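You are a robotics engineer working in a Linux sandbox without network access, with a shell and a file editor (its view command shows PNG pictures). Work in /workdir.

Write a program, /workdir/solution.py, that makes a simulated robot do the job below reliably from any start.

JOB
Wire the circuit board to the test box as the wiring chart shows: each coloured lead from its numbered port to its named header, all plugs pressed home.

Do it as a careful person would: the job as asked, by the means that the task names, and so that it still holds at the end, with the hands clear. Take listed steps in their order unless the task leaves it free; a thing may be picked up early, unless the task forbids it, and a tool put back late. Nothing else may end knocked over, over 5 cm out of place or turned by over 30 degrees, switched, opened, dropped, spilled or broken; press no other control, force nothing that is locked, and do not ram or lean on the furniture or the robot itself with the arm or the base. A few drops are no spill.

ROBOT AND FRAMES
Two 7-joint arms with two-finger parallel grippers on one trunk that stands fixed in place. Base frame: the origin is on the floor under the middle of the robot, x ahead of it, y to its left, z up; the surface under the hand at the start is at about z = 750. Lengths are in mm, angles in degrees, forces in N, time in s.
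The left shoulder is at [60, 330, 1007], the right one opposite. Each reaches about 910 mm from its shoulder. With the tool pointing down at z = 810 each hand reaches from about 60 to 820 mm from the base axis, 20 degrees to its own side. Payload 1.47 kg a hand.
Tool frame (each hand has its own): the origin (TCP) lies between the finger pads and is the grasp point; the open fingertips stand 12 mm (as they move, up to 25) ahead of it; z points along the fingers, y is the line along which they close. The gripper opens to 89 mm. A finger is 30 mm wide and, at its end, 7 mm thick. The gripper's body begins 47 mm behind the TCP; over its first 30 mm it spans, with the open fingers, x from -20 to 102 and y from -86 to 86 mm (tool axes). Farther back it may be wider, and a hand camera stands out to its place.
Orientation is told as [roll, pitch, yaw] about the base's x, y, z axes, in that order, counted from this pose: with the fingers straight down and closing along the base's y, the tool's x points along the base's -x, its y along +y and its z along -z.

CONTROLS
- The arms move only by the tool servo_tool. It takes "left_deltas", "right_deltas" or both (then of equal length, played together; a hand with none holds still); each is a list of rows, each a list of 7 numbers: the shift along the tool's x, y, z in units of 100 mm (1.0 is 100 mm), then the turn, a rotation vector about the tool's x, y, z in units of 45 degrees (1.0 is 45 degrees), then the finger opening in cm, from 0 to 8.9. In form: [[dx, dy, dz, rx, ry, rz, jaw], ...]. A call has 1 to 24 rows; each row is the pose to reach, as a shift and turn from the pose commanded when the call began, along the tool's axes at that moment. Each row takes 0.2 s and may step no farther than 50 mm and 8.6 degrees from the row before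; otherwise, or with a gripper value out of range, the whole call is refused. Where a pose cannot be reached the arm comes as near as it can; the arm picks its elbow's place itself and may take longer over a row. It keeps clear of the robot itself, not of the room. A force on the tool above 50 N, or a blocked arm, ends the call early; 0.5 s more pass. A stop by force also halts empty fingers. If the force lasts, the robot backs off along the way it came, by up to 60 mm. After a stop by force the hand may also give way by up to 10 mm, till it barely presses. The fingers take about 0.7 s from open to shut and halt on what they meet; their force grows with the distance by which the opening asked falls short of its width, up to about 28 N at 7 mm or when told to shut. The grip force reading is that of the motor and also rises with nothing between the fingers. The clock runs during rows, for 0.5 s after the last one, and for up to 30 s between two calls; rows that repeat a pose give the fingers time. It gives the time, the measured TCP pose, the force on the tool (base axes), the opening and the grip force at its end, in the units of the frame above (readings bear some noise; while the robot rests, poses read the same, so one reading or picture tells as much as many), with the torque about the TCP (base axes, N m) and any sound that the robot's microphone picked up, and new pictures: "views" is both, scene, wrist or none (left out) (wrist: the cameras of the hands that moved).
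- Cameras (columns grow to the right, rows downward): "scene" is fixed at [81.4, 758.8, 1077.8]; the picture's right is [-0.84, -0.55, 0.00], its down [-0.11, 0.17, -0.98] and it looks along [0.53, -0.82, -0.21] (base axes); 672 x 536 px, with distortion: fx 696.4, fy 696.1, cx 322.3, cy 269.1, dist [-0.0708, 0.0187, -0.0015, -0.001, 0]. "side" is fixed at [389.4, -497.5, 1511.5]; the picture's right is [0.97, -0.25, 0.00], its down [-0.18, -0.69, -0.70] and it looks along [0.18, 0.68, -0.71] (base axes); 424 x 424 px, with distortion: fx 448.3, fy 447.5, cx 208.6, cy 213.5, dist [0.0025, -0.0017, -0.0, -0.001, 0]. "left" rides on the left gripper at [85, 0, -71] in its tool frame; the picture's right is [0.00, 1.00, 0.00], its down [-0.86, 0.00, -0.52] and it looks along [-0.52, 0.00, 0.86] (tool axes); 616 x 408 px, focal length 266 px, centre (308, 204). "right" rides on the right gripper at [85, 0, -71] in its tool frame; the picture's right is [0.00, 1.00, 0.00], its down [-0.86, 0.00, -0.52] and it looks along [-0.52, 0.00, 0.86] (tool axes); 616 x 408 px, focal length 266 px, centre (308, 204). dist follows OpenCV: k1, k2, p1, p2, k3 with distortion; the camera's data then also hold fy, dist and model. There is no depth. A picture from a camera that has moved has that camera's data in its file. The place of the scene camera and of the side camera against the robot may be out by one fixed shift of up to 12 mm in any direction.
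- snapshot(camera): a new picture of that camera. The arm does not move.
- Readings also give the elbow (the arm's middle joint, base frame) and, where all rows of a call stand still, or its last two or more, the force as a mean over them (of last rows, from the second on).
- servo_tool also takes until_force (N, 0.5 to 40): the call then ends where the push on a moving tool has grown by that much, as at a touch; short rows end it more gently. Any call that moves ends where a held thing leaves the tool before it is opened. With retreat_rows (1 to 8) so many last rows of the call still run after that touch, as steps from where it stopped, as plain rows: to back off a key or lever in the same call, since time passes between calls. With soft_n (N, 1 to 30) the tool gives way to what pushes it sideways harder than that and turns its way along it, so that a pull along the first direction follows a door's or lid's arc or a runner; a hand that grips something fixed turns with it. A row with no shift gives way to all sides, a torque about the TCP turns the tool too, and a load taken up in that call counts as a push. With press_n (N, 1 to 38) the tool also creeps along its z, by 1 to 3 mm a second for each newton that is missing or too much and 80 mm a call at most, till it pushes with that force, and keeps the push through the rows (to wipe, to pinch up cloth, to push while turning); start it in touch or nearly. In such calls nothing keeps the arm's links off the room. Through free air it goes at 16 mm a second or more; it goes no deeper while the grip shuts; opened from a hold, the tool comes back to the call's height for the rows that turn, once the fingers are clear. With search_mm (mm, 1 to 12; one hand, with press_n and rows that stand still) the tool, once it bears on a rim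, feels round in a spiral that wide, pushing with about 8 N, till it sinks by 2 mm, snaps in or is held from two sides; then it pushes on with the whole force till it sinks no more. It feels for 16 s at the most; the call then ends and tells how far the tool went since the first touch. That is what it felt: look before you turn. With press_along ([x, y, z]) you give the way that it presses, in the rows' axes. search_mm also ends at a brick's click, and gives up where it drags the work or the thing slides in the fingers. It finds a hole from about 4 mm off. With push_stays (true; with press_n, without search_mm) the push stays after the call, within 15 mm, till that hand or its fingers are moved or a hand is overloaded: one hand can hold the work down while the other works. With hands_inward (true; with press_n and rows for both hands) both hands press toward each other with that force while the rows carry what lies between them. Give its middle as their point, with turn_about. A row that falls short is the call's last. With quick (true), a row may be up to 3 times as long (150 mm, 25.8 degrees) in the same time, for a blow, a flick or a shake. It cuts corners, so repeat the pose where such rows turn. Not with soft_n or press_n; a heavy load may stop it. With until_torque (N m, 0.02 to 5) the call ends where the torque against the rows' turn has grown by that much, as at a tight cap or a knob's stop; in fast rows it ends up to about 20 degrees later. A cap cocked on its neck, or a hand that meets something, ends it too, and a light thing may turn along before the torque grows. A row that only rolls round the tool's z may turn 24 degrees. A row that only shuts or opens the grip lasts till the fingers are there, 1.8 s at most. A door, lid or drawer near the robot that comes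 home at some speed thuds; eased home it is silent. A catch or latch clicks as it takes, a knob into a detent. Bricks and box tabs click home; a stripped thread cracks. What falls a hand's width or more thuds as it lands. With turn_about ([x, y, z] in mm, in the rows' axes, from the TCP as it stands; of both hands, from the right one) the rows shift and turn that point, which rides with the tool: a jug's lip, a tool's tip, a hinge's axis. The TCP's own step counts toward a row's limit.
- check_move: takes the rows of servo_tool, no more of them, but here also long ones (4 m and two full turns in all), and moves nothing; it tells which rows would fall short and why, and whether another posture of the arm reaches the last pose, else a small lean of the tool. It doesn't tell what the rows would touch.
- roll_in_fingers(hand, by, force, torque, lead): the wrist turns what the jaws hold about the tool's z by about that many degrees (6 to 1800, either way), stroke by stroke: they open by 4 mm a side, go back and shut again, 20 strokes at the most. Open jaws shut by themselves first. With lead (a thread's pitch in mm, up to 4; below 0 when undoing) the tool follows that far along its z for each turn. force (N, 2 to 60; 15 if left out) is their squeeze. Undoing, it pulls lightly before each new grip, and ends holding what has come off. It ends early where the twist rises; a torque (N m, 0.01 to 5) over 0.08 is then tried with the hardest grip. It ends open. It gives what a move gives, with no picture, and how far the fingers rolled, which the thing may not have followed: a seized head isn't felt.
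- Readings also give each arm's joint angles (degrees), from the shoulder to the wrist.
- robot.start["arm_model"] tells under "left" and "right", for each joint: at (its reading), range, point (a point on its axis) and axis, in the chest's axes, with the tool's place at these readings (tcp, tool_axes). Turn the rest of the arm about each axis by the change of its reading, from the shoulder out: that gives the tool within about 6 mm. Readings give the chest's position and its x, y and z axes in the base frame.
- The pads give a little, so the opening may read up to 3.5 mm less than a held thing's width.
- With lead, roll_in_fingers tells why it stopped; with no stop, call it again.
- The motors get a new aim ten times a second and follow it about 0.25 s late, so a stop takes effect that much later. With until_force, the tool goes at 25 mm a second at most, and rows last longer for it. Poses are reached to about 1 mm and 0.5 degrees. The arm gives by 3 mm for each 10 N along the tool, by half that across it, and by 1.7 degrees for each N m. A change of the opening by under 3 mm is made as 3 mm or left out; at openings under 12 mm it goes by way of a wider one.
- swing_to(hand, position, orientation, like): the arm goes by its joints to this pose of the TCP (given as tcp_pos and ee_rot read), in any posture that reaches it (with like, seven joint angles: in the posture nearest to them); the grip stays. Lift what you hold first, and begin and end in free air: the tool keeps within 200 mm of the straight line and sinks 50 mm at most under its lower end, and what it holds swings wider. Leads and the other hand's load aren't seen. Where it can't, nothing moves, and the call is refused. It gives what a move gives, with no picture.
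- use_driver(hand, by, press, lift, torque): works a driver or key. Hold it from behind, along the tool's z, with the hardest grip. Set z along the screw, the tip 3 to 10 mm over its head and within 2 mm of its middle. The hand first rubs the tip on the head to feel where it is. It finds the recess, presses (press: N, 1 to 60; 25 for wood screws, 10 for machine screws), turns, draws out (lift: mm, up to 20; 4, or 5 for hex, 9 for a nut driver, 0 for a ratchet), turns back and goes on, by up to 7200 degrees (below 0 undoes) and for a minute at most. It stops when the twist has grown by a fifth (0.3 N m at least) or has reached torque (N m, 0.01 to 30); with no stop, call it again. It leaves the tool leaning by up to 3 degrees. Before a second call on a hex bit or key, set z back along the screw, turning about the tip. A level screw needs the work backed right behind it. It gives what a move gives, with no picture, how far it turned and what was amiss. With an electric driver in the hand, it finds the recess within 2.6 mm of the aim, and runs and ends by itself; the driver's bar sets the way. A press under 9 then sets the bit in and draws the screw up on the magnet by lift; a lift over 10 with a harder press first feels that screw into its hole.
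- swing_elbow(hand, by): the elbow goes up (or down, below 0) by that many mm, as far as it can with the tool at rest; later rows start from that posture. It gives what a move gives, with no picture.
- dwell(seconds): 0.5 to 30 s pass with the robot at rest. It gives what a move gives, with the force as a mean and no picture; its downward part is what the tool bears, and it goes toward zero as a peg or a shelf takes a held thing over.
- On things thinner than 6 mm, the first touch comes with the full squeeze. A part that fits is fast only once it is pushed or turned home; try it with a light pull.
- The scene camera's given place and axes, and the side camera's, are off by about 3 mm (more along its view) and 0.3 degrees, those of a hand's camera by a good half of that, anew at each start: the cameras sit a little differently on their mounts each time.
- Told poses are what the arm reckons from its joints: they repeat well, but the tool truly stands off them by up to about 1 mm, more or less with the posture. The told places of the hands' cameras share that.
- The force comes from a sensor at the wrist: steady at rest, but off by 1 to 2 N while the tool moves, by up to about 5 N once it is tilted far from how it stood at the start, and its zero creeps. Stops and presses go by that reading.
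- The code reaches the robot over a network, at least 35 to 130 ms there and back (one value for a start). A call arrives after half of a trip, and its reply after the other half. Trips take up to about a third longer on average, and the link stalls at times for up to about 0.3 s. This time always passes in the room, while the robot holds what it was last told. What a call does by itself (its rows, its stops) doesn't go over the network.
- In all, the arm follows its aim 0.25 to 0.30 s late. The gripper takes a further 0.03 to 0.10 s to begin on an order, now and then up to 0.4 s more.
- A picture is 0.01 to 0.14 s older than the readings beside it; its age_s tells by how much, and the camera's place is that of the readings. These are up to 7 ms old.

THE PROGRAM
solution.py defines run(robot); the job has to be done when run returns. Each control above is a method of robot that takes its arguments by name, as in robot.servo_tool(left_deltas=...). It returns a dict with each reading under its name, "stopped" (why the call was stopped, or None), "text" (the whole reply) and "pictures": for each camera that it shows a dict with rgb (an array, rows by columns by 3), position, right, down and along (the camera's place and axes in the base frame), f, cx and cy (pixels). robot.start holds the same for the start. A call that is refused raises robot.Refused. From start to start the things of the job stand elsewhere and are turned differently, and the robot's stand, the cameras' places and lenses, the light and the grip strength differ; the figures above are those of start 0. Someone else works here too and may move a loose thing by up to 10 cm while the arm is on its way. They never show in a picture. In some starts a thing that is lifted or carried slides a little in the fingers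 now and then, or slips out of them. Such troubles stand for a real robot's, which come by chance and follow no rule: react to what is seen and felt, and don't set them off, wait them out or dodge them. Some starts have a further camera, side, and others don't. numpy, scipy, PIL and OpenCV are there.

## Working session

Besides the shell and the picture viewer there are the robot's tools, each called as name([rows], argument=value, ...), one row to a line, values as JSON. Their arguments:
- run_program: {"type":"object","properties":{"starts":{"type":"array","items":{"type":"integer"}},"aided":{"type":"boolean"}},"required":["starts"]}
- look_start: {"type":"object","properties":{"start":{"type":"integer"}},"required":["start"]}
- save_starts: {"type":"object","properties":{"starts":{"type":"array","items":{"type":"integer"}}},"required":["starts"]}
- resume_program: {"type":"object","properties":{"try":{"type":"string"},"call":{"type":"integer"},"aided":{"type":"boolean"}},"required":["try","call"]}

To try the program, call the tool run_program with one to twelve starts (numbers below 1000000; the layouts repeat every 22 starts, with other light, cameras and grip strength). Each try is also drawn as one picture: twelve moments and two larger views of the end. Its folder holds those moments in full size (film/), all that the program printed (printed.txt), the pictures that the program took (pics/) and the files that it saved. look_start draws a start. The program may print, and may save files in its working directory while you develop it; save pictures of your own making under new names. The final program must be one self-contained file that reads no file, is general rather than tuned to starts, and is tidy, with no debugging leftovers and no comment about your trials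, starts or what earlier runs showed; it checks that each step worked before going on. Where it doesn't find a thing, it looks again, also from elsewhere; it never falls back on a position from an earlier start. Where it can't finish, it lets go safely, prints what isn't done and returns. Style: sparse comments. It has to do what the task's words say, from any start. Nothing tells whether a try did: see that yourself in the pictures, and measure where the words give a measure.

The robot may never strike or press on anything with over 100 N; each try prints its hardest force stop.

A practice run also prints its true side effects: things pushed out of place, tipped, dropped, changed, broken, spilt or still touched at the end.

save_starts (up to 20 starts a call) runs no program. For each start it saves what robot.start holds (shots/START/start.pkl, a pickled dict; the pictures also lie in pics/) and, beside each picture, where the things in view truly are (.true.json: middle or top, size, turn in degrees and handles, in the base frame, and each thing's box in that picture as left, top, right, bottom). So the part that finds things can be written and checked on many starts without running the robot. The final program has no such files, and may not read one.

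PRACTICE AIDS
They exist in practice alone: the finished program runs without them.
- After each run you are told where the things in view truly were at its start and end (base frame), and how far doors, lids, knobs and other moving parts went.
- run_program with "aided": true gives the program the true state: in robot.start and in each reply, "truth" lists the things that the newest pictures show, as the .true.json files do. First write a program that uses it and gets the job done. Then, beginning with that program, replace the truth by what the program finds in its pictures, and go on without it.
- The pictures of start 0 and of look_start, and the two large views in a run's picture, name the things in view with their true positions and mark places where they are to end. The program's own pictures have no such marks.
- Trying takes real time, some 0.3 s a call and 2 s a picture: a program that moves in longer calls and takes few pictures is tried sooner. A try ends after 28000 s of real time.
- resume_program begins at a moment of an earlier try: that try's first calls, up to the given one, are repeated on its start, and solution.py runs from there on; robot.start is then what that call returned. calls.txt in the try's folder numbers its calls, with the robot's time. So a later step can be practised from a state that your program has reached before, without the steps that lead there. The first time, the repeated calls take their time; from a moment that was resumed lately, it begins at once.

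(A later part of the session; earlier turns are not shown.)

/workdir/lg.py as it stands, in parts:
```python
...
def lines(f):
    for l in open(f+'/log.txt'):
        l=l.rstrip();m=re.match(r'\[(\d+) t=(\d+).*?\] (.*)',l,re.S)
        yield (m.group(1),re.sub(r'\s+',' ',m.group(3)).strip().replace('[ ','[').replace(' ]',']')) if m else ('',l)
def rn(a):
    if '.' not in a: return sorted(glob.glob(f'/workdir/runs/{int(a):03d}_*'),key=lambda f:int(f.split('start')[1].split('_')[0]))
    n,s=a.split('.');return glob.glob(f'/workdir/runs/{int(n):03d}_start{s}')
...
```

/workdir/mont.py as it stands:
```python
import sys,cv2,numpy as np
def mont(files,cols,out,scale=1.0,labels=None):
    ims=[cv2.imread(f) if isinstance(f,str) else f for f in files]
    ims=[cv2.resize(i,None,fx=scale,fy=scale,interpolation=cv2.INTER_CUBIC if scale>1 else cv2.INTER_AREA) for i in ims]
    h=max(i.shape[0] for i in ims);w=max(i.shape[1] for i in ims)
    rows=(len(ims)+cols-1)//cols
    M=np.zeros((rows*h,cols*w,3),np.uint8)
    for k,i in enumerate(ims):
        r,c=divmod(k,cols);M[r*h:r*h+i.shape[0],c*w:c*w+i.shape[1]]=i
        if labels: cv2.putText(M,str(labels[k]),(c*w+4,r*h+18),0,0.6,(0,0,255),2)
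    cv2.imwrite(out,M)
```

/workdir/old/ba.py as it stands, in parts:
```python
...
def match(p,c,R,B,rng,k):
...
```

```bash
cd /workdir && cat src/a_core.py src/c_rig.py spy.py
```

```text
"""Wire the board to the test box: find each loose plug, pick it, hand it over if it lies flat, press it home."""
import contextlib
import copy
import functools
import itertools
import math
from dataclasses import dataclass

import cv2
import numpy as np
from scipy import ndimage
from scipy.sparse import csgraph, csr_matrix
from scipy.spatial import cKDTree
from scipy.spatial.transform import Rotation

cv2.setNumThreads(1)

HANDS = ('left', 'right')
OTHER = {'left': 'right', 'right': 'left'}
SIDE = {'left': 1, 'right': -1}
EX, EY, UP = np.eye(3)
DOWN_POSE = np.diag([-1.0, 1.0, -1.0])
CAM_POS = np.array([85.0, 0.0, -71.0])
CAM_AXES = np.array([[0, -0.8562, -0.5167], [1, 0, 0], [0, -0.5167, 0.8562]])
TABLE_Z = 750.0

# The wiring chart: port 1 to 6, in this order.
CHART = (('blue', 'FAN'), ('red', 'POWER'), ('green', 'USB'),
         ('white', 'SERIAL'), ('yellow', 'CPU'), ('orange', 'PANEL'))
COLOURS = tuple(colour for colour, _ in CHART)
WHITE = COLOURS.index('white')
WIDTH = (16.0, 24.0, 16.0, 16.0, 24.0, 16.0)

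# A plug's own axes: x through its thickness, y along its width, z towards the nose; origin mid-body.
THICK, BODY, NOSE, RELIEF, CORD = 12.0, 11.0, 8.0, 7.0, 1.6

# The fixture's own frame: origin on the table under the board's middle, x towards the test box.
HEADERS = {'FAN': (12, 78, 0), 'POWER': (57, -45, 1), 'USB': (-56, -5, 1),
           'SERIAL': (-56, 55, 1), 'CPU': (57, 40, 1), 'PANEL': (-33, -75, 0)}
TABLE_EDGE, CHART_FOOT, CHART_LEAN = -142.0, 226.0, 0.45


@dataclass(eq=False)
class Socket:
    name: str
    colour: int
    mouth: np.ndarray
    wide: np.ndarray
    is_port: bool

    def box(self):
        half = np.where(self.wide[:2] > 0, WIDTH[self.colour] / 2 - 0.7, 5.3)
        return [*(self.mouth[:2] - half), self.mouth[2] - 11, *(self.mouth[:2] + half), self.mouth[2]]


PORTS = [Socket(f'port {c + 1}', c, np.array([164.0, 105 - 42 * c, 56]), EY, True) for c in range(6)]
PINS = [Socket(name, c, np.array([*HEADERS[name][:2], 26.6]), np.eye(3)[HEADERS[name][2]], False)
        for c, (_, name) in enumerate(CHART)]
SOCKETS = PORTS + PINS


def fixture_parts():
    parts = [('plate', [-100, -185, 0, 200, 185, 8]), ('board', [-75, -95, 14, 75, 95, 15.6]),
             ('box', [111.5, -134, 8, 190.5, 134, 45.5]), ('sink', [-26, -35, 15.6, 20, 11, 33]),
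             ('label', [-71, -70, 15.6, -56, -35, 15.7])]
    parts += [('port' if s.is_port else 'header', s.box()) for s in SOCKETS]
    for x, y in itertools.product((-48, -12, 28, 64, 104, 140), (155, -155)):
        half = 13.8 if x < 0 else 9.8
        parts.append(('holder', [x - 7.8, y - half, 8, x + 7.8, y + half, 21]))
    parts += [('can', [-26.3, 25.7, 15.6, -1.7, 32.3, 27]), ('can', [-12.3, -59.3, 15.6, 21.3, -52.7, 27])]
    return [kind for kind, _ in parts], np.array([box for _, box in parts], float).reshape(-1, 2, 3)


PART_KINDS, PART_BOXES = fixture_parts()
CORNERS = np.array(list(itertools.product((0, 1), repeat=3)))


def unit(v):
    v = np.asarray(v, float)
    return v / (np.linalg.norm(v, axis=-1, keepdims=True) + 1e-12)


def norm(v):
    return np.linalg.norm(v, axis=-1)


def spin(rotvec):
    return Rotation.from_rotvec(rotvec).as_matrix()


def turn(axis, degrees):
    return spin(unit(axis) * math.radians(degrees))


def rotvec(R):
    return Rotation.from_matrix(R).as_rotvec()


def between(a, b):
    return np.degrees(np.arccos(np.clip((unit(a) * unit(b)).sum(-1), -1, 1)))


def swing(a, b):
    """The least rotation that takes direction a to direction b."""
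    return spin(unit(np.cross(a, b)) * np.radians(between(a, b))[..., None])


def frame(y, z):
    z = unit(z)
    x = unit(np.cross(y, z))
    return np.stack(np.broadcast_arrays(x, np.cross(z, x), z), -1)


def skew(v):
    return np.cross(np.eye(3), np.asarray(v, float)[..., None, :])


def chain(a, b):
    """Pose b, given in the frame of pose a, in the frame that a is given in."""
    return a[0] + (a[1] @ b[0][..., None])[..., 0], a[1] @ b[1]


def inverse(pose):
    back = np.swapaxes(pose[1], -1, -2)
    return -(back @ pose[0][..., None])[..., 0], back


def carried(points, pose):
    return points @ np.swapaxes(pose[1], -1, -2) + pose[0][..., None, :]


def shifted(pose, offset):
    return pose[0] + pose[1] @ np.asarray(offset, float), pose[1]


def ramp(value):
    return np.clip(value, 0, 1)


def corners(box):
    return np.take_along_axis(np.asarray(box, float), CORNERS, 0)


def tool_pose(yaw, pitch=0.0):
    return turn(UP, yaw) @ turn(EY, pitch) @ DOWN_POSE


def fingertip(opening):
    return math.sqrt(55 ** 2 - (opening / 2 - 8.935) ** 2) - 30.04


def gripper_boxes(opening):
    """Pads, backings, knuckles and links of both fingers, then body, cable box, camera, bracket and wrist."""
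    tip, w = fingertip(opening), opening / 2
    finger = [(15, w, w + 7, tip - 38, tip), (8, w + 7, w + 13, tip - 45, tip - 10),
              (12, w + 1, w + 22, tip - 58, tip - 38), (12, 12, max(58, w + 42), -62, tip - 58)]
    boxes = [[-x, min(s * y0, s * y1), z0, x, max(s * y0, s * y1), z1]
             for x, y0, y1, z0, z1 in finger for s in (1, -1)]
    boxes += [[-30, -50, -150, 30, 50, -47], [-55, -17, -125, -30, 17, -80], [70, -16, -100, 106, 16, -60],
              [30, -8, -125, 75, 8, -85], [-45, -45, -260, 45, 45, -150]]
    return np.array(boxes, float).reshape(-1, 2, 3)


def box_distance(points, boxes):
    """Signed distance from each point to each box (last axis)."""
    gap = np.abs(points[..., None, :] - boxes.mean(1)) - (boxes[:, 1] - boxes[:, 0]) / 2
    return norm(np.maximum(gap, 0)) + np.minimum(gap.max(-1), 0)


def sample(image, uv):
    shape = uv.shape[:-1]
    flat = uv.reshape(-1, 2).astype(np.float32)
    count = len(flat)
    flat = np.concatenate([flat, np.zeros((1024 - count % 1024, 2), np.float32)]).reshape(-1, 1024, 2)
    out = cv2.remap(image, flat, None, cv2.INTER_LINEAR, borderMode=cv2.BORDER_REPLICATE)
    return out.reshape(-1, *image.shape[2:])[:count].reshape(*shape, *image.shape[2:])
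class Arm:
    """Batched kinematics of one arm in the base frame."""

    def __init__(self, model, chest):
        self.at = np.radians(model['at'])
        self.low, self.high = np.radians(model['range']).T
        self.points = np.array(model['point']) + chest
        self.joints = unit(model['axis'])
        self.tcp = np.array(model['tcp']) + chest
        self.tool = spin(rotvec(np.array(model['tool_axes']).T))
        self.cross = skew(self.joints)

    def forward(self, q):
        R, shift = np.tile(np.eye(3), (len(q), 1, 1)), np.zeros((len(q), 3))
        points, axes = np.empty((2, len(q), 7, 3))
        for j, K in enumerate(self.cross):
            points[:, j], axes[:, j] = R @ self.points[j] + shift, R @ self.joints[j]
            d = (q[:, j] - self.at[j])[:, None, None]
            R = R @ (np.eye(3) + np.sin(d) * K + (1 - np.cos(d)) * (K @ K))
            shift = points[:, j] - R @ self.points[j]
        return R @ self.tcp + shift, R @ self.tool, points, axes

    def solve(self, q, p, R, rounds=14):
        """Joint angles near q for these poses, the last joint left unbounded, and how far they miss (mm)."""
        p, R = np.reshape(p, (-1, 3)), np.reshape(R, (-1, 3, 3))
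        q = np.broadcast_to(q, (len(p), 7)).copy()
        for _ in range(rounds):
            tcp, tool, points, axes = self.forward(q)
            error = np.concatenate([(p - tcp) / 300, rotvec(R @ tool.transpose(0, 2, 1))], 1)
            J = np.concatenate([np.cross(axes, tcp[:, None] - points) / 300, axes], 2)
            step = (J @ np.linalg.solve(J.transpose(0, 2, 1) @ J + 2e-3 * np.eye(6), error[..., None]))[..., 0]
            q += step / np.maximum(1, np.abs(step).max(1, keepdims=True) / 0.5)
            q[:, :6] = np.clip(q[:, :6], self.low[:6], self.high[:6])
        return q, norm(error) * 300


def wrap(angle):
    return (angle + np.pi) % (2 * np.pi) - np.pi


class Rig:
    """The robot, spoken to in the fixture's frame."""

    def __init__(self, robot):
        self.robot = robot
        self.reading = robot.start
        chest = np.array(robot.start['chest position'])
        self.arms = {hand: Arm(robot.start['arm_model'][hand], chest) for hand in HANDS}
        self.jaw = {hand: self.opening(hand) for hand in HANDS}
        self.calibration = Calibration()

    def pose(self, hand):
        return self.calibration.to_fixture(*told_pose(self.reading, hand))

    def opening(self, hand):
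        return self.reading[hand + '_gripper_width']

    def force(self, hand):
        return np.array(self.reading[hand + '_ft_force']) @ self.calibration.axes()

    def angles(self, hand):
        return np.radians(self.reading[hand + '_joint angles'])

    def heard(self, *sounds):
        lines = [line for line in self.reading['text'].splitlines() if line.startswith('heard')]
        return any(sound in line for line in lines for sound in sounds)

    def natural(self, hand, p, R):
        """Joint angles for base-frame poses with the elbow up, and how far they miss."""
        arm, R = self.arms[hand], np.reshape(R, (-1, 3, 3))
        wrist = np.reshape(p, (-1, 3)) - R[:, :, 2] * 200 - arm.points[0]
        seed = np.tile(np.radians([0, 25, 0, 100, 0, 55, 0]), (len(R), 1))
        seed[:, 0] = np.arctan2(wrist[:, 1], wrist[:, 0]) * arm.joints[0, 2]
        tool = arm.forward(seed)[1]
        twist = np.einsum('hi,hij->hj', (swing(R[:, :, 2], tool[:, :, 2]) @ R)[:, :, 0], tool)
        seed[:, 6] = np.arctan2(twist[:, 1], twist[:, 0]) * np.sign(arm.joints[6] @ arm.tool[:, 2])
        q, miss = arm.solve(seed, p, R)
        q[:, 6] = wrap(q[:, 6])
        return q, miss

    def reach_cost(self, hand, p, R):
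        """Zero for comfortable poses, infinite for those out of reach."""
        arm = self.arms[hand]
        q, miss = self.natural(hand, *self.calibration.to_base(p, R))
        room = np.degrees(np.minimum(q - arm.low, arm.high - q))
        stretch = norm(arm.forward(q)[2][:, 5] - arm.points[0])
        cost = np.maximum(0, 1 - room.min(1) / 35) * 4 + np.maximum(0, stretch - 600) / 10
        cost += ramp((25 - np.degrees(q[:, 5])) / 25) * 3
        return np.where((miss < 1) & (room.min(1) > 12) & (stretch < 640) & (q[:, 5] > 0), cost, np.inf)

    def is_twisted(self, hand):
        """Whether an arm that reaches well forward has wound its shoulder or wrist round."""
        q = np.degrees(self.angles(hand))
        return q[1] < 0 or q[5] < 0 or np.abs(q[[0, 2, 4]]).max() > 100

    def untwist(self, hand, pose):
        """Go to this pose by the joints, into the arm's plain posture."""
        p, R = self.calibration.to_base(*pose)
        angles = Rotation.from_matrix(R @ DOWN_POSE).as_euler('xyz', degrees=True)
        self.reading = self.robot.swing_to(hand=hand, position=p.tolist(), orientation=angles.tolist(),
                                           like=np.degrees(self.natural(hand, p, R)[0][0]).tolist())

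    def route(self, hand, stops, step=45.0, degrees=8.0):
        """Rows through the stops, rolling the way that the last joint allows."""
        p0, R0 = self.pose(hand)
        arm, q, path = self.arms[hand], self.angles(hand), []
        for p1, R1 in stops:
            lean = rotvec(swing(R0[:, 2], R1[:, 2]))
            short = rotvec((spin(lean) @ R0).T @ R1)[2]
            for roll in (short, short - math.copysign(2 * np.pi, short)):
                count = math.ceil(max(norm(p1 - p0) / step, np.degrees(np.hypot(norm(lean), roll)) / degrees, 1))
                leg = [(p0 + (p1 - p0) * t, spin(lean * t) @ R0 @ spin(UP * roll * t))
                       for t in np.linspace(0, 1, count + 1)[1:]]
                end = q
                for pose in leg[::-4][::-1]:
                    end = arm.solve(end, *self.calibration.to_base(*pose), rounds=4)[0][0]
                if abs(end[6]) < np.pi + 0.1:
                    break
            path += leg
            p0, R0, q = p1, R1, end
        return path

    def rows(self, hand, path):
        p0, R0 = self.pose(hand)
        return [[*map(float, np.r_[(p - p0) @ R0 / 100, np.degrees(rotvec(R0.T @ R)) / 45]),
                 float(min(self.jaw[hand], 89) / 10)] for p, R in path]

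    def play(self, paths, hold=0, look=False, **options):
        """Run the hands' paths together; gives why the arms stopped early, or None."""
        count = max(map(len, paths.values())) + hold
        paths = {hand: path + path[-1:] * (count - len(path)) for hand, path in paths.items()}
        for first in range(0, count, 24):
            deltas = {hand + '_deltas': self.rows(hand, path[first:first + 24]) for hand, path in paths.items()}
            if look and first + 24 >= count:
                options['views'] = 'wrist'
            self.reading = self.robot.servo_tool(**deltas, **options)
            if self.reading['stopped']:
                return self.reading['stopped']
            if first + 24 < count and any(norm(self.pose(hand)[0] - path[first + 23][0]) > 4
                                          for hand, path in paths.items()):
                return 'fell short'
        return None

    def move(self, hand, *stops, jaw=None, step=45.0, degrees=8.0, **options):
        if jaw is not None:
            self.jaw[hand] = jaw
        return self.play({hand: self.route(hand, stops or [self.pose(hand)], step, degrees)}, **options)

    def bear(self, hand, R, force):
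        """Shift the yielding arm's aim so that the force on the tool comes near the given one."""
        p = self.pose(hand)[0]
        stiff = unit(self.calibration.to_fixture(self.arms[hand].points[0])[0] - p)
        excess = self.force(hand) - force
        step = 0.68 * excess - 0.42 * stiff * (stiff @ excess)
        return self.move(hand, (p + step / max(1, norm(step) / 14), R), step=5, hold=1)

    def view(self, hand):
        if hand not in self.reading['pictures']:
            return View(self.robot.snapshot(camera=hand)['pictures'][hand], hand, self.reading)
        return View(self.reading['pictures'][hand], hand, self.reading)


def camera_at(position, R):
    return np.array(position, float) - R @ CAM_POS, R
import pickle, time, traceback
np.set_printoptions(precision=1, suppress=True, linewidth=220)
_run = run
SPY = {'n': 0, 't': 0}
def log(*a):
    a = ['STOP ' + x.split(': ', 1)[-1][:32] if isinstance(x, str) and x.startswith('stopped') else x for x in a]
    a = [round(float(x), 2) if isinstance(x, (float, np.floating)) else x for x in a]
    print(f"[{SPY['n']} t={SPY['t']:.0f} r={time.time() - SPY['t0']:.0f} c={time.process_time():.0f}]", *a, file=SPY['log'], flush=True)
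def describe(k):
    if k is None: return None
    if isinstance(k, Tug): return f"{k.cost:.1f} {k.hand[0]} TUG {COLOURS[k.plug.colour]} {k.plug.pos} fit{k.plug.fit:.1f} at {shifted(k.pose, UP * TIP)[0]} tilt{between(k.pose[1][:,2],-UP):.0f}"
    g=k.grip;return f"{k.cost:.1f} {k.hand[0]} {COLOURS[k.plug.colour]} {k.plug.pos} {k.way} w{g.width[0]:.0f} o{k.opening:.0f} a{g.area[0]:.0f} r{g.rear[0]:.0f} f{g.front[0]:.0f} ang{g.angle()[0]:.0f} tilt{between(k.pose[1][:,2],-UP):.0f}"
def keep(tag, obj):
    def strip(o):
        if isinstance(o, View):
            return {k: v for k, v in o.__dict__.items() if k in ('hand', 'f', 'centre', 'pos', 'axes', 'grippers', 'limbs', 'file', 'told_pos', 'told_axes', 'reading')}
        if isinstance(o, Socket): return o.name
        if isinstance(o, (list, tuple)): return [strip(x) for x in o]
        if isinstance(o, dict): return {strip(k): strip(v) for k, v in o.items()}
        if hasattr(o, '__dataclass_fields__'): return {k: strip(v) for k, v in o.__dict__.items()}
        return o
    with open('keep.pkl', 'ab') as f: pickle.dump((tag, SPY['n'], strip(obj)), f)
_vinit = View.__init__
def _vi(self, picture, hand, reading):
    _vinit(self, picture, hand, reading); self.file = picture.get('file', '000_' + hand)
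View.__init__ = _vi
class Spy:
    def __init__(self, robot):
        self._r = robot; self.start = robot.start; self.Refused = robot.Refused
    def __getattr__(self, name):
        f = getattr(self._r, name)
        def call(**kw):
            SPY['n'] += 1
            r = f(**kw)
            SPY['t'] = r.get('t', SPY['t'])
            for l in r.get('text', '').splitlines():
                if l.startswith('heard') and l != 'heard: snap': log('   ', l.upper())
            for c, p in (r.get('pictures') or {}).items(): p['file'] = f"{SPY['n']:03d}_{c}"
            with open('calls.pkl', 'ab') as o:
                pickle.dump((SPY['n'], name, kw, {**r, 'pictures': {c: {k: v for k, v in p.items() if k != 'rgb'} for c, p in (r.get('pictures') or {}).items()}}), o)
            return r
        return call
def _perform(self, step, _p=Job.perform):
    try: _p(self, step)
    except Exception:
        log(traceback.format_exc()); self.recover(); self.setbacks.picks.append(step)
Job.perform = _perform
def run(robot):
    SPY['log'] = open('log.txt', 'w'); SPY['t0'] = time.time()
    with open('calls.pkl', 'wb') as o: pickle.dump((0, 'start', {}, {**robot.start, 'pictures': {c: {k: v for k, v in p.items() if k != 'rgb'} for c, p in robot.start['pictures'].items()}}), o)
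    try:
        _run(Spy(robot))
    except Exception:
        log(traceback.format_exc()); print(traceback.format_exc()[-300:])
    import resource
    log('end', resource.getrusage(resource.RUSAGE_SELF).ru_maxrss // 1024, 'MB')
```

```bash
cd /workdir && cat lib.py pv.py && python lg.py 15.44 -g'STEP|SETBACK|survey|HEARD' -w140
```

```text
import glob,pickle,json,os,sys,time
for _f in sorted(glob.glob('/workdir/src/*.py')): exec(compile(open(_f).read(),_f,'exec'))
from mont import mont
np.set_printoptions(precision=2,suppress=True,linewidth=200)
_idx={}
def pic_index(run):
    if run not in _idx:
        L=[]
        for f in glob.glob(f'{run}/pics/*_left.json')+glob.glob(f'{run}/pics/*_right.json'):
            L.append((int(os.path.basename(f).split('_')[0]),np.array(json.load(open(f))['position'],float),f[:-5]+'.png'))
        _idx[run]=sorted(L,key=lambda x:x[0])
    return _idx[run]
def pic_file(run,tag,pos):
    n=int(tag.split('_')[0]);c=[x for x in pic_index(run) if norm(x[1]-pos)<0.051]
    if len(c)>1:
        same=[k for k,_,_,r in calls(run) for p in r['pictures'].values() if norm(np.array(p['position'])-pos)<0.051]
        if n in same and len(same)==len(c): return c[same.index(n)][2]
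    return c[-1][2]
def stream(f):
    out=[]
    with open(f,'rb') as o:
        while True:
            try: out.append(pickle.load(o))
            except EOFError: return out
_calls={}
def calls(run):
    if run not in _calls: _calls[run]=stream(run+'/calls.pkl')
    return _calls[run]
def mkview(run,d):
    v=View.__new__(View);v.__dict__.update(d);v.labels=None;v.evidence={};v.path=pic_file(run,d['file'],d['told_pos']);v.rgb=cv2.imread(v.path)[:,:,::-1].copy();return v
def kept(run,tag=None): return [k for k in stream(run+'/keep.pkl') if tag is None or k[0]==tag]
def survey_run(i): return sorted(glob.glob(f'/workdir/runs/00[789]_start{i}'))[0]
def first_survey(i):
    run=survey_run(i);d=kept(run,'survey')[0][2];c=Calibration();c.state=d['state']
    return [mkview(run,v) for v in d['views']],c
def truth(i,c):
    T={}
    for s in (i,i+22):
      for f in glob.glob(f'/workdir/shots/{s}/pics/*.true.json'):
        j=json.load(open(f)); j=j if isinstance(j,list) else j.get('things',j)
        for t in j:
            if 'plug' in t['name']: T[t['name'],tuple(t['centre'])]=t
    return [(COLOURS.index(t['name'].split()[0]),c.to_fixture(np.array(t['centre'],float))[0],t) for t in T.values()]
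def crop(v,p,half=32,s=4,gamma=1.0):
    u=v.project(np.array(p,float));k=s*v.depth_of(np.array(p,float))/v.f;n=int(2*half*s)
    M=np.array([[k,0,n/2-k*u[0]],[0,k,n/2-k*u[1]]])
    im=cv2.warpAffine(v.rgb[...,::-1].copy(),M,(n,n),flags=cv2.INTER_CUBIC)
    if gamma!=1: im=(255*(im/255)**gamma).astype(np.uint8)
    return im,lambda X:(v.project(X)*k+M[:,2])
def draw_plug(im,f,P,col=(255,0,255),eye=None):
    for b in plug_boxes(P.colour):
        C=corners(b)@P.axes.T+P.pos;u=(f(C)*4).round().astype(int)
        for i in range(8):
            for k in(1,2,4):
                if i&k: continue
                if eye is not None:
                    e=(eye-P.pos)@P.axes;vis=[(e[a]>b[1,a]) if CORNERS[i][a] else (e[a]<b[0,a]) for a in range(3) if 4>>a!=k]
                    if not any(vis): continue
                cv2.line(im,tuple(u[i]),tuple(u[i|k]),col,1,cv2.LINE_AA,2)
    return im
def show_plug(V,P,half=26,s=3.5,n=8,ev=False,gamma=1.0):
    out=[]
    for v in V[:n]:
        im,f=crop(v,P.pos,half,s,gamma)
        if ev:
            w=View.__new__(View);w.__dict__.update(v.__dict__);w.rgb=np.repeat((evidence(v,P.colour)*127+128).astype(np.uint8)[...,None],3,2);im=crop(w,P.pos,half,s)[0]
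        out.append(draw_plug(im,f,P,eye=v.pos))
    return out+[out[0]*0]*(n-len(out))
def log(*a):
    if VERB[0]: print(*a)
def keep(*a): pass
VERB=[0]
PAL=np.array([[255,80,0],[0,0,255],[0,200,0],[255,255,255],[0,255,255],[0,140,255],[40,40,40],[130,60,130],[0,0,0]],np.uint8)
def top_map(plugs,cords,s=1.3):
    f=lambda X:np.stack([(340-X[...,1])*s,(260-X[...,0])*s],-1)
    im=np.full((int(440*s),int(680*s),3),70,np.uint8)
    for b in PART_BOXES: cv2.rectangle(im,tuple(f(b[0]).astype(int)),tuple(f(b[1]).astype(int)),(130,130,130),1)
    P=np.concatenate([np.c_[c,np.full(len(c),k)] for k,c in enumerate(cords)])
    for p in P[np.argsort(P[:,2])]: cv2.circle(im,tuple(f(p[:3]).round().astype(int)),1+int(p[2]/45),PAL[int(p[3])].tolist(),-1)
    for p in plugs: draw_plug(im,f,p,PAL[p.colour].tolist())
    return im
def scene_of(plugs,cords):
    S=Scene.__new__(Scene);S.cords=cords;S.plugs=[Plug(**p) for p in plugs]
    for p in S.plugs: p.socket=next((s for s in SOCKETS if s.name==p.socket),None)
    return S
def first_scene(i): return scene_of(*pickle.load(open(f'/workdir/v/scene{i}.pkl','rb')))
class FakeRobot:
    def __init__(self,start): self.start=start
def fake_rig(run,state,reading=None):
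    rig=Rig(FakeRobot(calls(run)[0][3]));rig.calibration.state=state.copy()
    if reading: rig.reading=reading
    return rig
def first_planner(i):
    run=survey_run(i);d=kept(run,'survey')[0][2]
    return Planner(fake_rig(run,d['state']),first_scene(i),Setbacks())
def tell(k):
    g=k.grip;return f"{k.cost:.1f} {k.hand[0]} {k.way} w{g.width[0]:.0f} o{k.opening:.0f} a{g.area[0]:.0f} r{g.rear[0]:.0f} f{g.front[0]:.0f} ang{g.angle()[0]:.0f} tilt{between(k.pose[1][:,2],-UP):.0f}"
def R_(run): return glob.glob(f'/workdir/runs/{run}')[0] if not os.path.isdir(run) else run
def rn(a):
    n,s=a.split('.');return f'/workdir/runs/{int(n):03d}_start{s}'
def item(run,tag,n): return [k[2] for k in kept(run,tag) if k[1]<=n][-1]
def true_plug(run,n,colour,near,state):
    c=Calibration();c.state=state
    T=[t for k,_,_,r in calls(run) if k==n for t in r.get('truth',[]) if t['name']==COLOURS[colour]+' plug']
    T=[(c.to_fixture(np.array(t['centre'],float))[0],t) for t in T]
    return min(T,key=lambda t:norm(t[0]-near)) if T else None

exec(open('/workdir/spy.py').read().split('def describe')[1].split('def keep')[0].join(['def describe','']))
from lib import *
def pic(run,n,h):
    r=[x for x in calls(run) if x[0]==n][0][3];p=r['pictures'][h]
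    return cv2.imread(pic_file(run,p['file'],np.array(p['position'])))
if __name__=='__main__':
  out=[];lab=[];sc=1
  for a in sys.argv[1:]:
    if a[0]=='-': sc=float(a[1:]);continue
    r,ns=a.split(':');run=rn(r)
    for n in ns.split(','):
        hs=[h for h in HANDS if n[-1]==h[0]] or HANDS;n=int(n.rstrip('lr'))
        P=[x for x in calls(run) if x[0]==n][0][3]['pictures']
        for h in hs:
            if h in P: out.append(cv2.resize((255*(pic(run,n,h)/255)**.8).astype(np.uint8),None,fx=sc,fy=sc,interpolation=cv2.INTER_AREA));lab.append(f'{r} {n}{h[0]}')
  mont(out,2 if sc>.8 else 3,'v/a.png',labels=lab)
== 015_start44
5 survey [2, 2, 2, 1, 2, 2] 0 []
5 STEP 0 1.4 l yellow [-61.2 97. 34.4] direct w24 o37 a140 r-44 f7 ang0 tilt1 [1.4 2.2 3.7 5.8 5.9 5.9 6.6 8.1]
30 survey [2, 2, 2, 2, 2, 2] 1 []
30 STEP 1 2.5 l white [-54.1 -22.7 34.5] direct w12 o25 a225 r-49 f6 ang10 tilt10 [2.5 2.5 4.5 4.7 4.8 4.8 7.8 7.9]
55 survey [2, 2, 2, 2, 2, 2] 2 []
55 STEP 2 5.2 l red [-39.3 17.1 31.5] direct w24 o37 a123 r-48 f7 ang20 tilt23 [5.2 6.5 7.7 8.4 8.5 8.8 9. 9.]
89 survey [2, 2, 2, 2, 2, 2] 3 []
89 STEP 3 7.3 r green [52.7 -115. 14.] pass twice w16 o24 a76 r-22 f12 ang100 tilt10 [6.7 7.3 7.5 8.6 8.7 8.8 9. 9.3]
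133 survey [2, 2, 2, 2, 2, 2] 4 []
133 STEP 4 7.5 r white [68.7 -23.2 26.8] direct w16 o29 a157 r-22 f-1 ang30 tilt33 [7.5 8.7 9. 9.5 9.5 9.5 9.9 10.1]
138 SETBACK the plug was not seated
149 survey [2, 2, 2, 1, 2, 2] 4 []
149 STEP 5 5.7 l red [-108.7 -47.5 10.5] pass w24 o32 a60 r12 f-20 ang90 tilt23 [5.7 8. 8.6 9.3 9.4 9.6 9.8 9.8]
186 survey [2, 2, 2, 1, 2, 2] 5 []
186 STEP 6 8.7 r orange [184.8 -208.3 6.7] pass w16 o24 a50 r12 f-23 ang70 tilt21 [8.7 9. 9.2 9.5 9.5 9.7 10.1 10.3]
231 survey [2, 2, 2, 1, 2, 2] 6 []
231 STEP 7 9.4 l blue [-89.2 34.7 15.1] pass w16 o24 a50 r12 f-23 ang70 tilt14 [7.4 9.4 9.7 9.9 9.9 10.1 10.6 11.6]
238 HEARD: POP
267 survey [2, 2, 2, 1, 2, 2] 5 ['POWER', 'USB']
267 STEP 8 5.7 r green [-61.2 13.5 32.4] direct w12 o17 a113 r-37 f6 ang40 tilt27 [5.6 5.7 5.9 6.2 7.5 7.8 7.9 8.3]
292 survey [2, 2, 2, 1, 2, 2] 6 ['POWER']
292 STEP 9 6.1 r red [59.1 -49.3 41.8] direct w24 o32 a109 r-44 f7 ang0 tilt18 [6.1 6.4 7.5 8.2 8.4 9. 9.2 10.4]
297 HEARD: POP
318 survey [2, 2, 2, 1, 2, 2] 7 []
318 STEP 10 8.1 l green [-127.6 51. 9.3] pass twice w16 o29 a99 r-23 f11 ang80 tilt9 [7.2 8.1 8.4 8.5 9.1 10.2 11.8 11.8]
372 SETBACK the plug was not seated
381 survey [2, 2, 2, 1, 2, 2] 7 []
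381 STEP 11 9.2 l TUG blue [22.5 115.9 15.7] fit0.7 at [34.9 153.7 25.6] tilt0 [7.1 7.3 9.2 10.3 10.4 10.9 11. 11.2]
398 survey [2, 2, 2, 1, 2, 2] 7 []
398 STEP 12 7.9 r green [-26.2 -189.7 14.1] pass w12 o25 a67 r11 f-23 ang70 tilt11 [7.9 8. 10. 10.1 10.6 10.9 11. 11.]
429 SETBACK the lead could not be carried
444 survey [2, 2, 2, 1, 2, 2] 7 []
444 STEP 13 7.5 r yellow [82.8 -194.1 11.] pass w24 o32 a60 r12 f-20 ang90 tilt26 [7.5 9.5 11.4 11.5 12. 12.3 12.4 13.]
480 survey [2, 2, 2, 1, 2, 2] 8 []
480 STEP 14 9.5 l TUG blue [12.1 156.7 14.2] fit0.8 at [31.1 193.3 11.1] tilt0 [9.5 10. 12.3 12.5 12.7 13.7 14.2 17.7]
494 survey [2, 2, 2, 1, 2, 2] 8 []
494 STEP 15 8.8 l blue [51.2 175.9 13.9] pass twice w16 o29 a90 r-20 f12 ang90 tilt2 [8.8 10.7 12.6 13.1 13.6 13.7 16.4 17.5]
537 survey [2, 2, 2, 1, 2, 2] 9 []
537 STEP 16 12.5 r TUG orange [104.4 -17. 16.6] fit0.8 at [63.2 -142.5 23.1] tilt0 [10. 12.3 12.5 13.5 14.6 17.1 18.5 18.9]
541 SETBACK the fingers missed the cord
551 survey [2, 2, 2, 1, 2, 2] 9 []
551 STEP 17 13.5 r TUG orange [94.8 -8.9 16.] fit0.8 at [65.3 -122.7 10.5] tilt0 [11.3 13.2 13.5 15.2 16.1 18. 19.1 20.]
555 SETBACK the fingers missed the cord
562 survey [2, 2, 2, 1, 2, 2] 9 []
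562 STEP 18 10.1 l TUG green [-50.7 199.3 7.9] fit0.7 at [-95.5 213.3 5.9] tilt0 [10.1 13. 14.6 17. 18.4 18.8 18.8 19.3]
578 survey [2, 2, 2, 1, 2, 2] 9 []
578 STEP 19 10.2 l green [11.9 205.9 6.] pass twice w16 o24 a90 r-20 f12 ang90 tilt1 [10.2 11. 12.1 14.1 18.6 19.6 22.7 24.4]
643 survey [2, 2, 2, 1, 2, 2] 10 []
643 STEP 20 15.6 r TUG orange [94.6 -9.5 16.] fit0.8 at [43.3 -139.1 26.4] tilt0 [15.6 16.7 21.9 22.4]
657 survey [2, 2, 2, 1, 2, 2] 10 []
657 STEP 21 16.0 r TUG orange [87. -15.3 16.6] fit0.8 at [66.9 -147.8 22.7] tilt0 [16. 17.5 18.9 19.4 20. 22.1 24.1]
673 survey [2, 2, 2, 1, 2, 2] 10 []
673 STEP 22 13.6 r TUG orange [92.5 -130.3 18.2] fit0.9 at [53.9 -152.1 22.8] tilt0 [13.6 14. 14.5 14.8 16.8 17.5 17.7 18.]
689 survey [2, 2, 2, 1, 2, 2] 10 []
689 STEP 23 9.8 r orange [92.2 -232.2 8.8] pass w12 o25 a101 r14 f-22 ang90 tilt5 [9.8 11.2 13.4 14. 14.9 15.1 15.6 21.4]
726 survey [2, 2, 2, 1, 2, 2] 11 []
726 STEP 24 21.4 l TUG white [98.9 14.2 50.5] fit0.0 at [78.9 20.8 46.2] tilt25 [21.4 23.7]
744 survey [2, 2, 2, 1, 2, 2] 11 []
744 STEP 25 18.2 l TUG white [115.9 41.5 99.6] fit0.0 at [107.7 47.8 100.2] tilt0 [18.2 18.5]
760 survey [2, 2, 2, 2, 2, 2] 11 []
760 STEP 26 11.4 l TUG white [53.3 109.1 17.3] fit0.8 at [80.3 93.8 76.8] tilt0 [11.4 12.2]
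776 survey [2, 2, 2, 2, 2, 2] 11 []
776 STEP 27 11.4 l TUG white [39.9 193.1 6.2] fit0.7 at [74.3 166.2 22.5] tilt0 [11.4 18.1]
792 survey [2, 2, 2, 2, 2, 2] 11 []
792 STEP 28 12.2 l TUG white [69.3 195.1 7.7] fit0.8 at [92.9 161.8 25.3] tilt0 [12.2 14.1 15.9]
806 survey [2, 2, 2, 2, 2, 2] 11 []
806 STEP 29 12.2 l TUG white [8.6 198.6 5.9] fit0.8 at [43. 186.2 10.4] tilt0 [12.2 17.3]
823 survey [2, 2, 2, 2, 2, 2] 11 []
823 STEP 30 12.8 l TUG white [59. 202.5 6.8] fit0.9 at [73.9 159.3 24.7] tilt0 [12.8 14.5 15.3 18.]
837 survey [2, 2, 2, 2, 2, 2] 11 []
837 STEP 31 13.0 l TUG white [-3.3 207.7 5.9] fit0.9 at [28.9 188.8 11.3] tilt0 [13. 15. 17.6 17.8 18.2 19.3 21.5]
854 survey [2, 2, 2, 2, 2, 2] 11 []
854 STEP 32 13.9 l white [25.5 208. 6.3] pass w16 o24 a90 r12 f-20 ang90 tilt3 [13.9 14.2 16.5 17.7 19.6]
891 survey [2, 2, 2, 2, 2, 2] 12 []
```

```bash
cd /workdir && cat > sm.py <<'E'
import sys,re
from lg import *
for a in sys.argv[1:]:
  for f in rn(a):
    out=[];print('==',os.path.basename(f))
    for n,b in lines(f):
        if b.startswith('survey'): 
            m=re.match(r'survey \[(.*?)\] (\d+)',b);c=m.group(1).split(', ');miss=''.join('brgwyo'[i].upper() for i in range(6) if c[i]!='2')
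            out.append(f' |{m.group(2)}{miss}')
        elif b.startswith('STEP'):
            w=b.split()
            if w[2]=='None': out.append(' none');continue
            if w[4]=='TUG': out.append(f' {n}:T{w[5][0]}{float(w[2]):.0f}')
            else: out.append(f" {n}:{w[4][0]}{float(w[2]):.0f}"+{'direct':'d','pass':'pp' if 'twice' in b else 'p','shift':'s'}[w[8]])
        elif b.startswith('SETBACK'):
            k=[v for t,v in (('missed the cord','mc'),('carried','carry'),('not seated','ns'),('moved','mv'),('slipped','slip'),('missed the plug','mp'),('get there','far'),('under','und'),('cannot take','notake'),('meet','meet')) if t in b]
            out.append('!'+(k[0] if k else b[:30]))
        elif 'HEARD' in b: out.append('('+b.split()[-1].lower()+')')
    print(''.join(out))
E
python sm.py 15
```

```text
== 015_start44
 |0W 5:y1d |1 30:w2d |2 55:r5d |3 89:g7pp |4 133:w8d!ns |4W 149:r6p |5W 186:o9p |6W 231:b9p(pop) |5W 267:g6d |6W 292:r6d(pop) |7W 318:g8pp!ns |7W 381:Tb9 |7W 398:g8p!carry |7W 444:y8p |8W 480:Tb10 |8W 494:b9pp |9W 537:To12!mc |9W 551:To14!mc |9W 562:Tg10 |9W 578:g10pp |10W 643:To16 |10W 657:To16 |10W 673:To14 |10W 689:o10p |11W 726:Tw21 |11W 744:Tw18 |11 760:Tw11 |11 776:Tw11 |11 792:Tw12 |11 806:Tw12 |11 823:Tw13 |11 837:Tw13 |11 854:w14p |12
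== 015_start45
 |0 5:w4d |1 33:y5d!mp |1G 44:y4d(pop) |2G
== 015_start46
 |0 5:o2d |1 32:r3d |2O 76:b6pp |3O 124:g7d |4B 170:y8pp |5B 213:Tw10 |5B 230:To9!mc |5B 241:w9p |6B 278:Ty9 |6BO 292:y7p |7W 380:To12 |7 394:w5d |8 420:g6p |9 482:To11 |9 498:Tb12 |9 512:r11pp |10 559:b9p |11 594:To10 |11 610:To11 |11 626:To12 |11 642:To12 |11 658:To14 |11 674:To14 |11 690:To15 |11 706:To14!mc |11 719:To16!mc |11 730:To20 |11 747:To16!mc |11 758:To18!mc |11 771:To20 |11 787:To17 |11 803:To22 |11 817:To22(thud) |11 834:To20 |11 848:To24 |11 864:To24 |11 880:To26(thud) |11 896:To22 |11 910:To22 |11 927:To23 |11 941:To28 |11 958:To24 |11 972:To28 |11 988:To24 |11 1004:To28 |11 1020:To25 |11 1035:To26 |11 1052:To26 |11 1066:o25pp |12
== 015_start47
 |0 7:o1d |1Y 37:w5d |2 91:b2d!slip |2 115:g2d |3 137:b5d!ns |3 151:b4d |4 186:y8p |5 227:r7pp(thud)!slip |5R 277:Tg10 |5RY 294:o7p!slip(thud) |5R 337:Tr10 |5R 353:Ty10 |5R 367:r6d!mv |5 378:r5d!mv |4 386:b3d(pop) |5RY 413:r6p!mv |5R 423:r10p!mv |5R 433:Tw10 |5R 449:w8d |6R 473:o9pp!slip |6R 523:o6d |7R 550:r9p!mv |7R 560:r10p!und |7R 572:Ty11 |7R 588:Tg13 |7RGY 602:r13p!und |7RG 615:r12d!mv |7RGY 623:r9p!mp |7R 637:Tb14 |7RG 651:Tb11 |7R 668:Tb14 |7R 682:Ty14 |7R 699:r11d!mv |7RG 707:Tb16!carry(pop) |6R 724:b10d!mv |6R 734:Tb14(thud) |6BR 751:Tg15(pop) |5RGWY 765:Tb13 |5R 783:w6d!ns |5RY 800:w3d |6R 825:Ty10!mc |6R 838:r10p!mv |6R 848:Ty11 |6RY 864:g9p!mv |6R 874:Ty13 |6R 890:g10p |7R 927:Tb14 |7R 942:b10d |8 969:r12p |9 1006:Tb14 |9 1020:Ty15 |9 1038:y12d(pop)(pop)(pop) |7 1068:Tw11 |7Y 1084:w7p |8 1118:g12pp!mv |8Y 1128:Tg14!mc |8 1141:g13pp!carry |8 1180:Tg12 |8 1196:y11d |9 1232:g13p
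== 015_start48
 |0 8:o2d |1 32:r1d |2 56:g5p |3 90:y7p |4 128:r6d!ns |4 172:To9 |4 189:y4p |5 230:Tb10 |5 246:w8d!ns |5 265:b9p!slip |5 309:g8pp |6 356:Tw10 |6 372:Tw11 |6 388:Tw10 |6 404:w7p!meet |6 426:Tw12 |6 442:w8p |7 483:Tb12 |7 499:Tb10 |7 515:b5d |8 580:r8pp!ns |8 634:To11 |8 651:r5p |9 753:Tw13(pop) |7 767:Tg10 |7 781:r10d!mp |7 797:r9d!ns |7 815:r6d |8 859:Tg10 |8 873:Tb12(pop)!carry |7 889:b10d!carry |7 906:b13d!carry |7 924:b13d!carry |7 944:Tg10 |7 961:Tg11 |7 976:To11 |7 995:Tb14!carry |7 1007:Tg12 |7 1026:b14p!carry |7 1043:Tg12 |7 1060:o12d |8 1083:Tg12 |8 1102:Tw12 |8 1117:b15p!mp |8B 1130:b13d!carry |8B 1149:b15d!carry |8B 1166:Tg13 |8B 1182:Tw13 |8B 1200:Tw14 |8B 1216:w12p |9B 1261:Tg15 |9B 1278:Tg16 |9B 1296:Tg16 |9B 1312:Tg17 |9B 1330:Tg16 |9B 1346:b20p!carry |9B 1365:Tg17 |9B 1381:Tg19 |9B 1399:Tg17 |9B 1415:Tg19
== 015_start49
 |0 6:g1d |1 32:r2d |2 54:y1d |3 79:o6p |4 116:b7pp |5 185:r8p |6 222:To9 |6 236:Tg9 |6 253:y8pp |7 297:o8p |8 348:Tg11 |8 366:Tw10!mc |8 379:Tg12 |8 393:g9p!ns |8 420:g9d |9 445:Tw11!mc |9 458:Tb10 |9 474:b10p!ns |9 505:Tw14!mc |9 516:Tb10!mc |9 529:Tw16!mc |9 542:Tb13!mc |9 555:Tw17!mc |9 566:Tb15!mc |9 580:Tw18 |9 594:Tw12!mc |9 607:Tw14!mc |9 618:w14p!carry |9 641:w9p |10 673:Tw15 |10 687:w12p |11 731:Tb17 |11 745:Tb14 |11 761:b12p |12
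== 015_start50
 |0 6:r2d |1 31:g4p |2 71:w3p |3B 104:b5d |4B 129:o8pp |5B 174:y4p |6B 208:r8p |7BY 242:Tw9!mc |7B 253:To10 |7BY 270:o7p!far |7B 278:Tw11!mc |7BY 289:o11p |8B 324:y10pp |9B 388:g8p |10B 433:Tw14 |10 450:Tb12 |10 464:b8pp |11 506:Tw11 |11 523:Tw11!mc |11 534:w13p |12
== 015_start51
 |0G 7:r1d |1G 33:r4d!carry |1 50:r7d!slip |1 81:y4d |2 105:o5d |3 132:To10!far |3 142:b9pp |4 197:r9pp |5 268:Ty10(thud) |5 285:Tb10!far |5 295:Tg10!mc |5 309:Tw11!mc |5 322:Tg11 |5 339:y8d!und |5 351:Tg10 |5 368:Tg11 |5 384:g9pp |6 430:To12 |6 446:Tb12 |6 464:b9p |7 514:o9d |8 556:Ty11 |8 572:Tw10 |8 589:Tw10 |8 606:w10pp |9 660:Ty11 |9 676:Tg13!mc |8 690:g10d(pop)!ns |8 710:g8p |9 747:Ty11 |9 763:Tw11 |9 780:Ty12 |9 796:Tw13 |9 813:Tw12 |9 829:Ty12 |9 846:Ty12 |9 864:Tw12 |9 881:w12pp |10 984:Ty15 |10 1001:Ty14 |10 1017:y13pp |11 1062:Tg18!mc |10 1075:w8d(pop) |11 1121:Tg16!mc |11 1134:Tg22(pop) |10 1151:Tw13 |10 1167:Tg14 |10 1184:g13pp |11 1231:w14pp |12
== 015_start52
 |0 7:b1d |1 45:r5p |2 84:o1d |3 108:y6d!ns |3 128:g8pp |4 224:y5p |5 297:w4d!und |5 307:b6d |6 335:Ty10 |6 352:y8p!ns |6 419:w10pp |7 462:y8d!slip |7 496:y10d |8 520:Tg11 |8 537:r6d |9 569:Tw10 |9 585:Tg10 |9 601:Tw11 |9 617:To14 |9 633:To10 |9 649:To10 |9 663:o11d |10 692:Tw11 |10 708:Tg12 |10 722:Tw12 |10 741:w12d!mp |10 754:w10p |11 790:Tg14 |11 804:g10p |12
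== 015_start53
 |0 8:w0d |1 31:b2d |2 53:o2d |3 77:g3p |4 126:g6p |5 162:Ty9 |5 176:y4p |6 211:Tr9!mc |6 224:Tb9 |5 238:b2d(pop) |6 266:Tb10!mc |6 277:Tr10 |6 293:r5p |7 374:r8p |8 414:Tb12!mc |8 425:Ty13(pop) |7 441:w6d |8 467:Tb10!carry(pop) |7 481:To12!mc |7 494:y9p |8B 532:Tb12 |8 546:Tb12 |8 562:b10d |9 601:w12s!ns |9 615:w10p |10 661:Tb12!mc |10 672:To14!mc |10 685:Tb14 |10 701:To16!mc |10 714:Tb13 |10 728:Tb14 |10 745:Tb14 |10 759:Tb14 |10 775:Tb16 |10 791:To18!mc |10 804:Tb17 |10 818:b14d |11 913:To23!far |11 921:To23!mc |11 934:To28 |11 950:To15 |11 964:To14 |11 981:o12d |12
== 015_start54
 |0 6:w4d |1BW 32:o5d |2 58:Ty9 |2Y 72:y6p |3 116:g9pp(pop) |3 164:g5p |4 198:Tg9 |4 214:w9d!mp |4 228:g6d |5W 251:y8d |6B 281:Tr10!mc |6B 292:Tr11 |6B 309:r9d |7BW 405:Tr12!mc |7B 419:w11p!slip |7 482:Tb10 |7 500:Tb10 |7 514:b5d |8 541:Tb11!mc |8 552:To9!mc |8 566:Tw10 |8 580:Tw10 |8 597:Tw11!mc |8 608:To12!mc |8 622:Tw12 |8 638:Tr15!mc |8 652:To14 |8 666:To11 |8 683:To12 |8 697:Tw14 |8 714:Tw12 |8 730:To14 |8 747:Tb17 |8 761:Tb12 |8 778:Tb12!mc |8 791:To12(pop)!carry(thud) |7 810:o10d |8 859:To13 |8 876:Tb14 |8 890:Tb13 |8 907:Tb14 |8 923:b13pp |9 968:o14p |10 1002:Tr18!mc |10 1016:Tw16!mc |10 1029:Tw18!mc |10 1043:Tr20 |10 1058:r9p |11 1096:Tw21 |11 1110:Tw14 |11 1127:Tw17 |11 1141:Tw23!mc |11 1156:Tw26 |11 1170:Tw20 |11 1187:Tw20!mc |11 1198:Tw24 |11 1215:Tw20 |11 1231:Tw26 |11 1250:Tw22 |11 1264:Tw23
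== 015_start55
 |0 7:y3d |1 34:o4p |2 70:g5d |3 107:w5p |4 142:b4p |5 174:r7p!mp |5 187:Tw9 |5 201:Tr10 |5 216:r8d |6 242:Ty10 |6 257:r9p |7 290:Tb10 |7 305:y8p |8 339:Tb10 |8 356:Tg12(pop) |7 370:g5d |8 398:Tb10 |8 414:Tr12!mc |8 428:Tb12 |8 442:Tw10 |8 460:To10 |8 474:o6p |9 512:Tb11 |9 528:Tw10 |9 545:Tb12!mc |9 556:Tb12 |9 573:Tr13 |9 589:Tr11 |9 606:r6d |10 638:w12pp |11 701:Tb15 |11 717:Tb14 |11 734:Tb18(pop) |10 748:Tb14 |10 765:Tb14 |10 779:b14d |11 842:Tb15 |11 856:Tb16 |11 873:Tb16 |11 889:Tb16 |11 906:Tb17 |11 920:Tb18 |11 937:Tb18 |11 953:Tb20 |11 970:Tb21 |11 984:Tb21 |11 1001:Tb22 |11 1017:Tb27 |11 1034:Tb27 |11 1048:Tb26 |11 1066:Tb24 |11 1080:Tb26 |11 1097:Tb28 |11 1113:Tb30 |11 1130:Tb24 |11 1144:Tb28 |11 1163:Tb30 |11 1177:Tb40 |11 1195:Tb38 |11 1209:Tb33!mc
```

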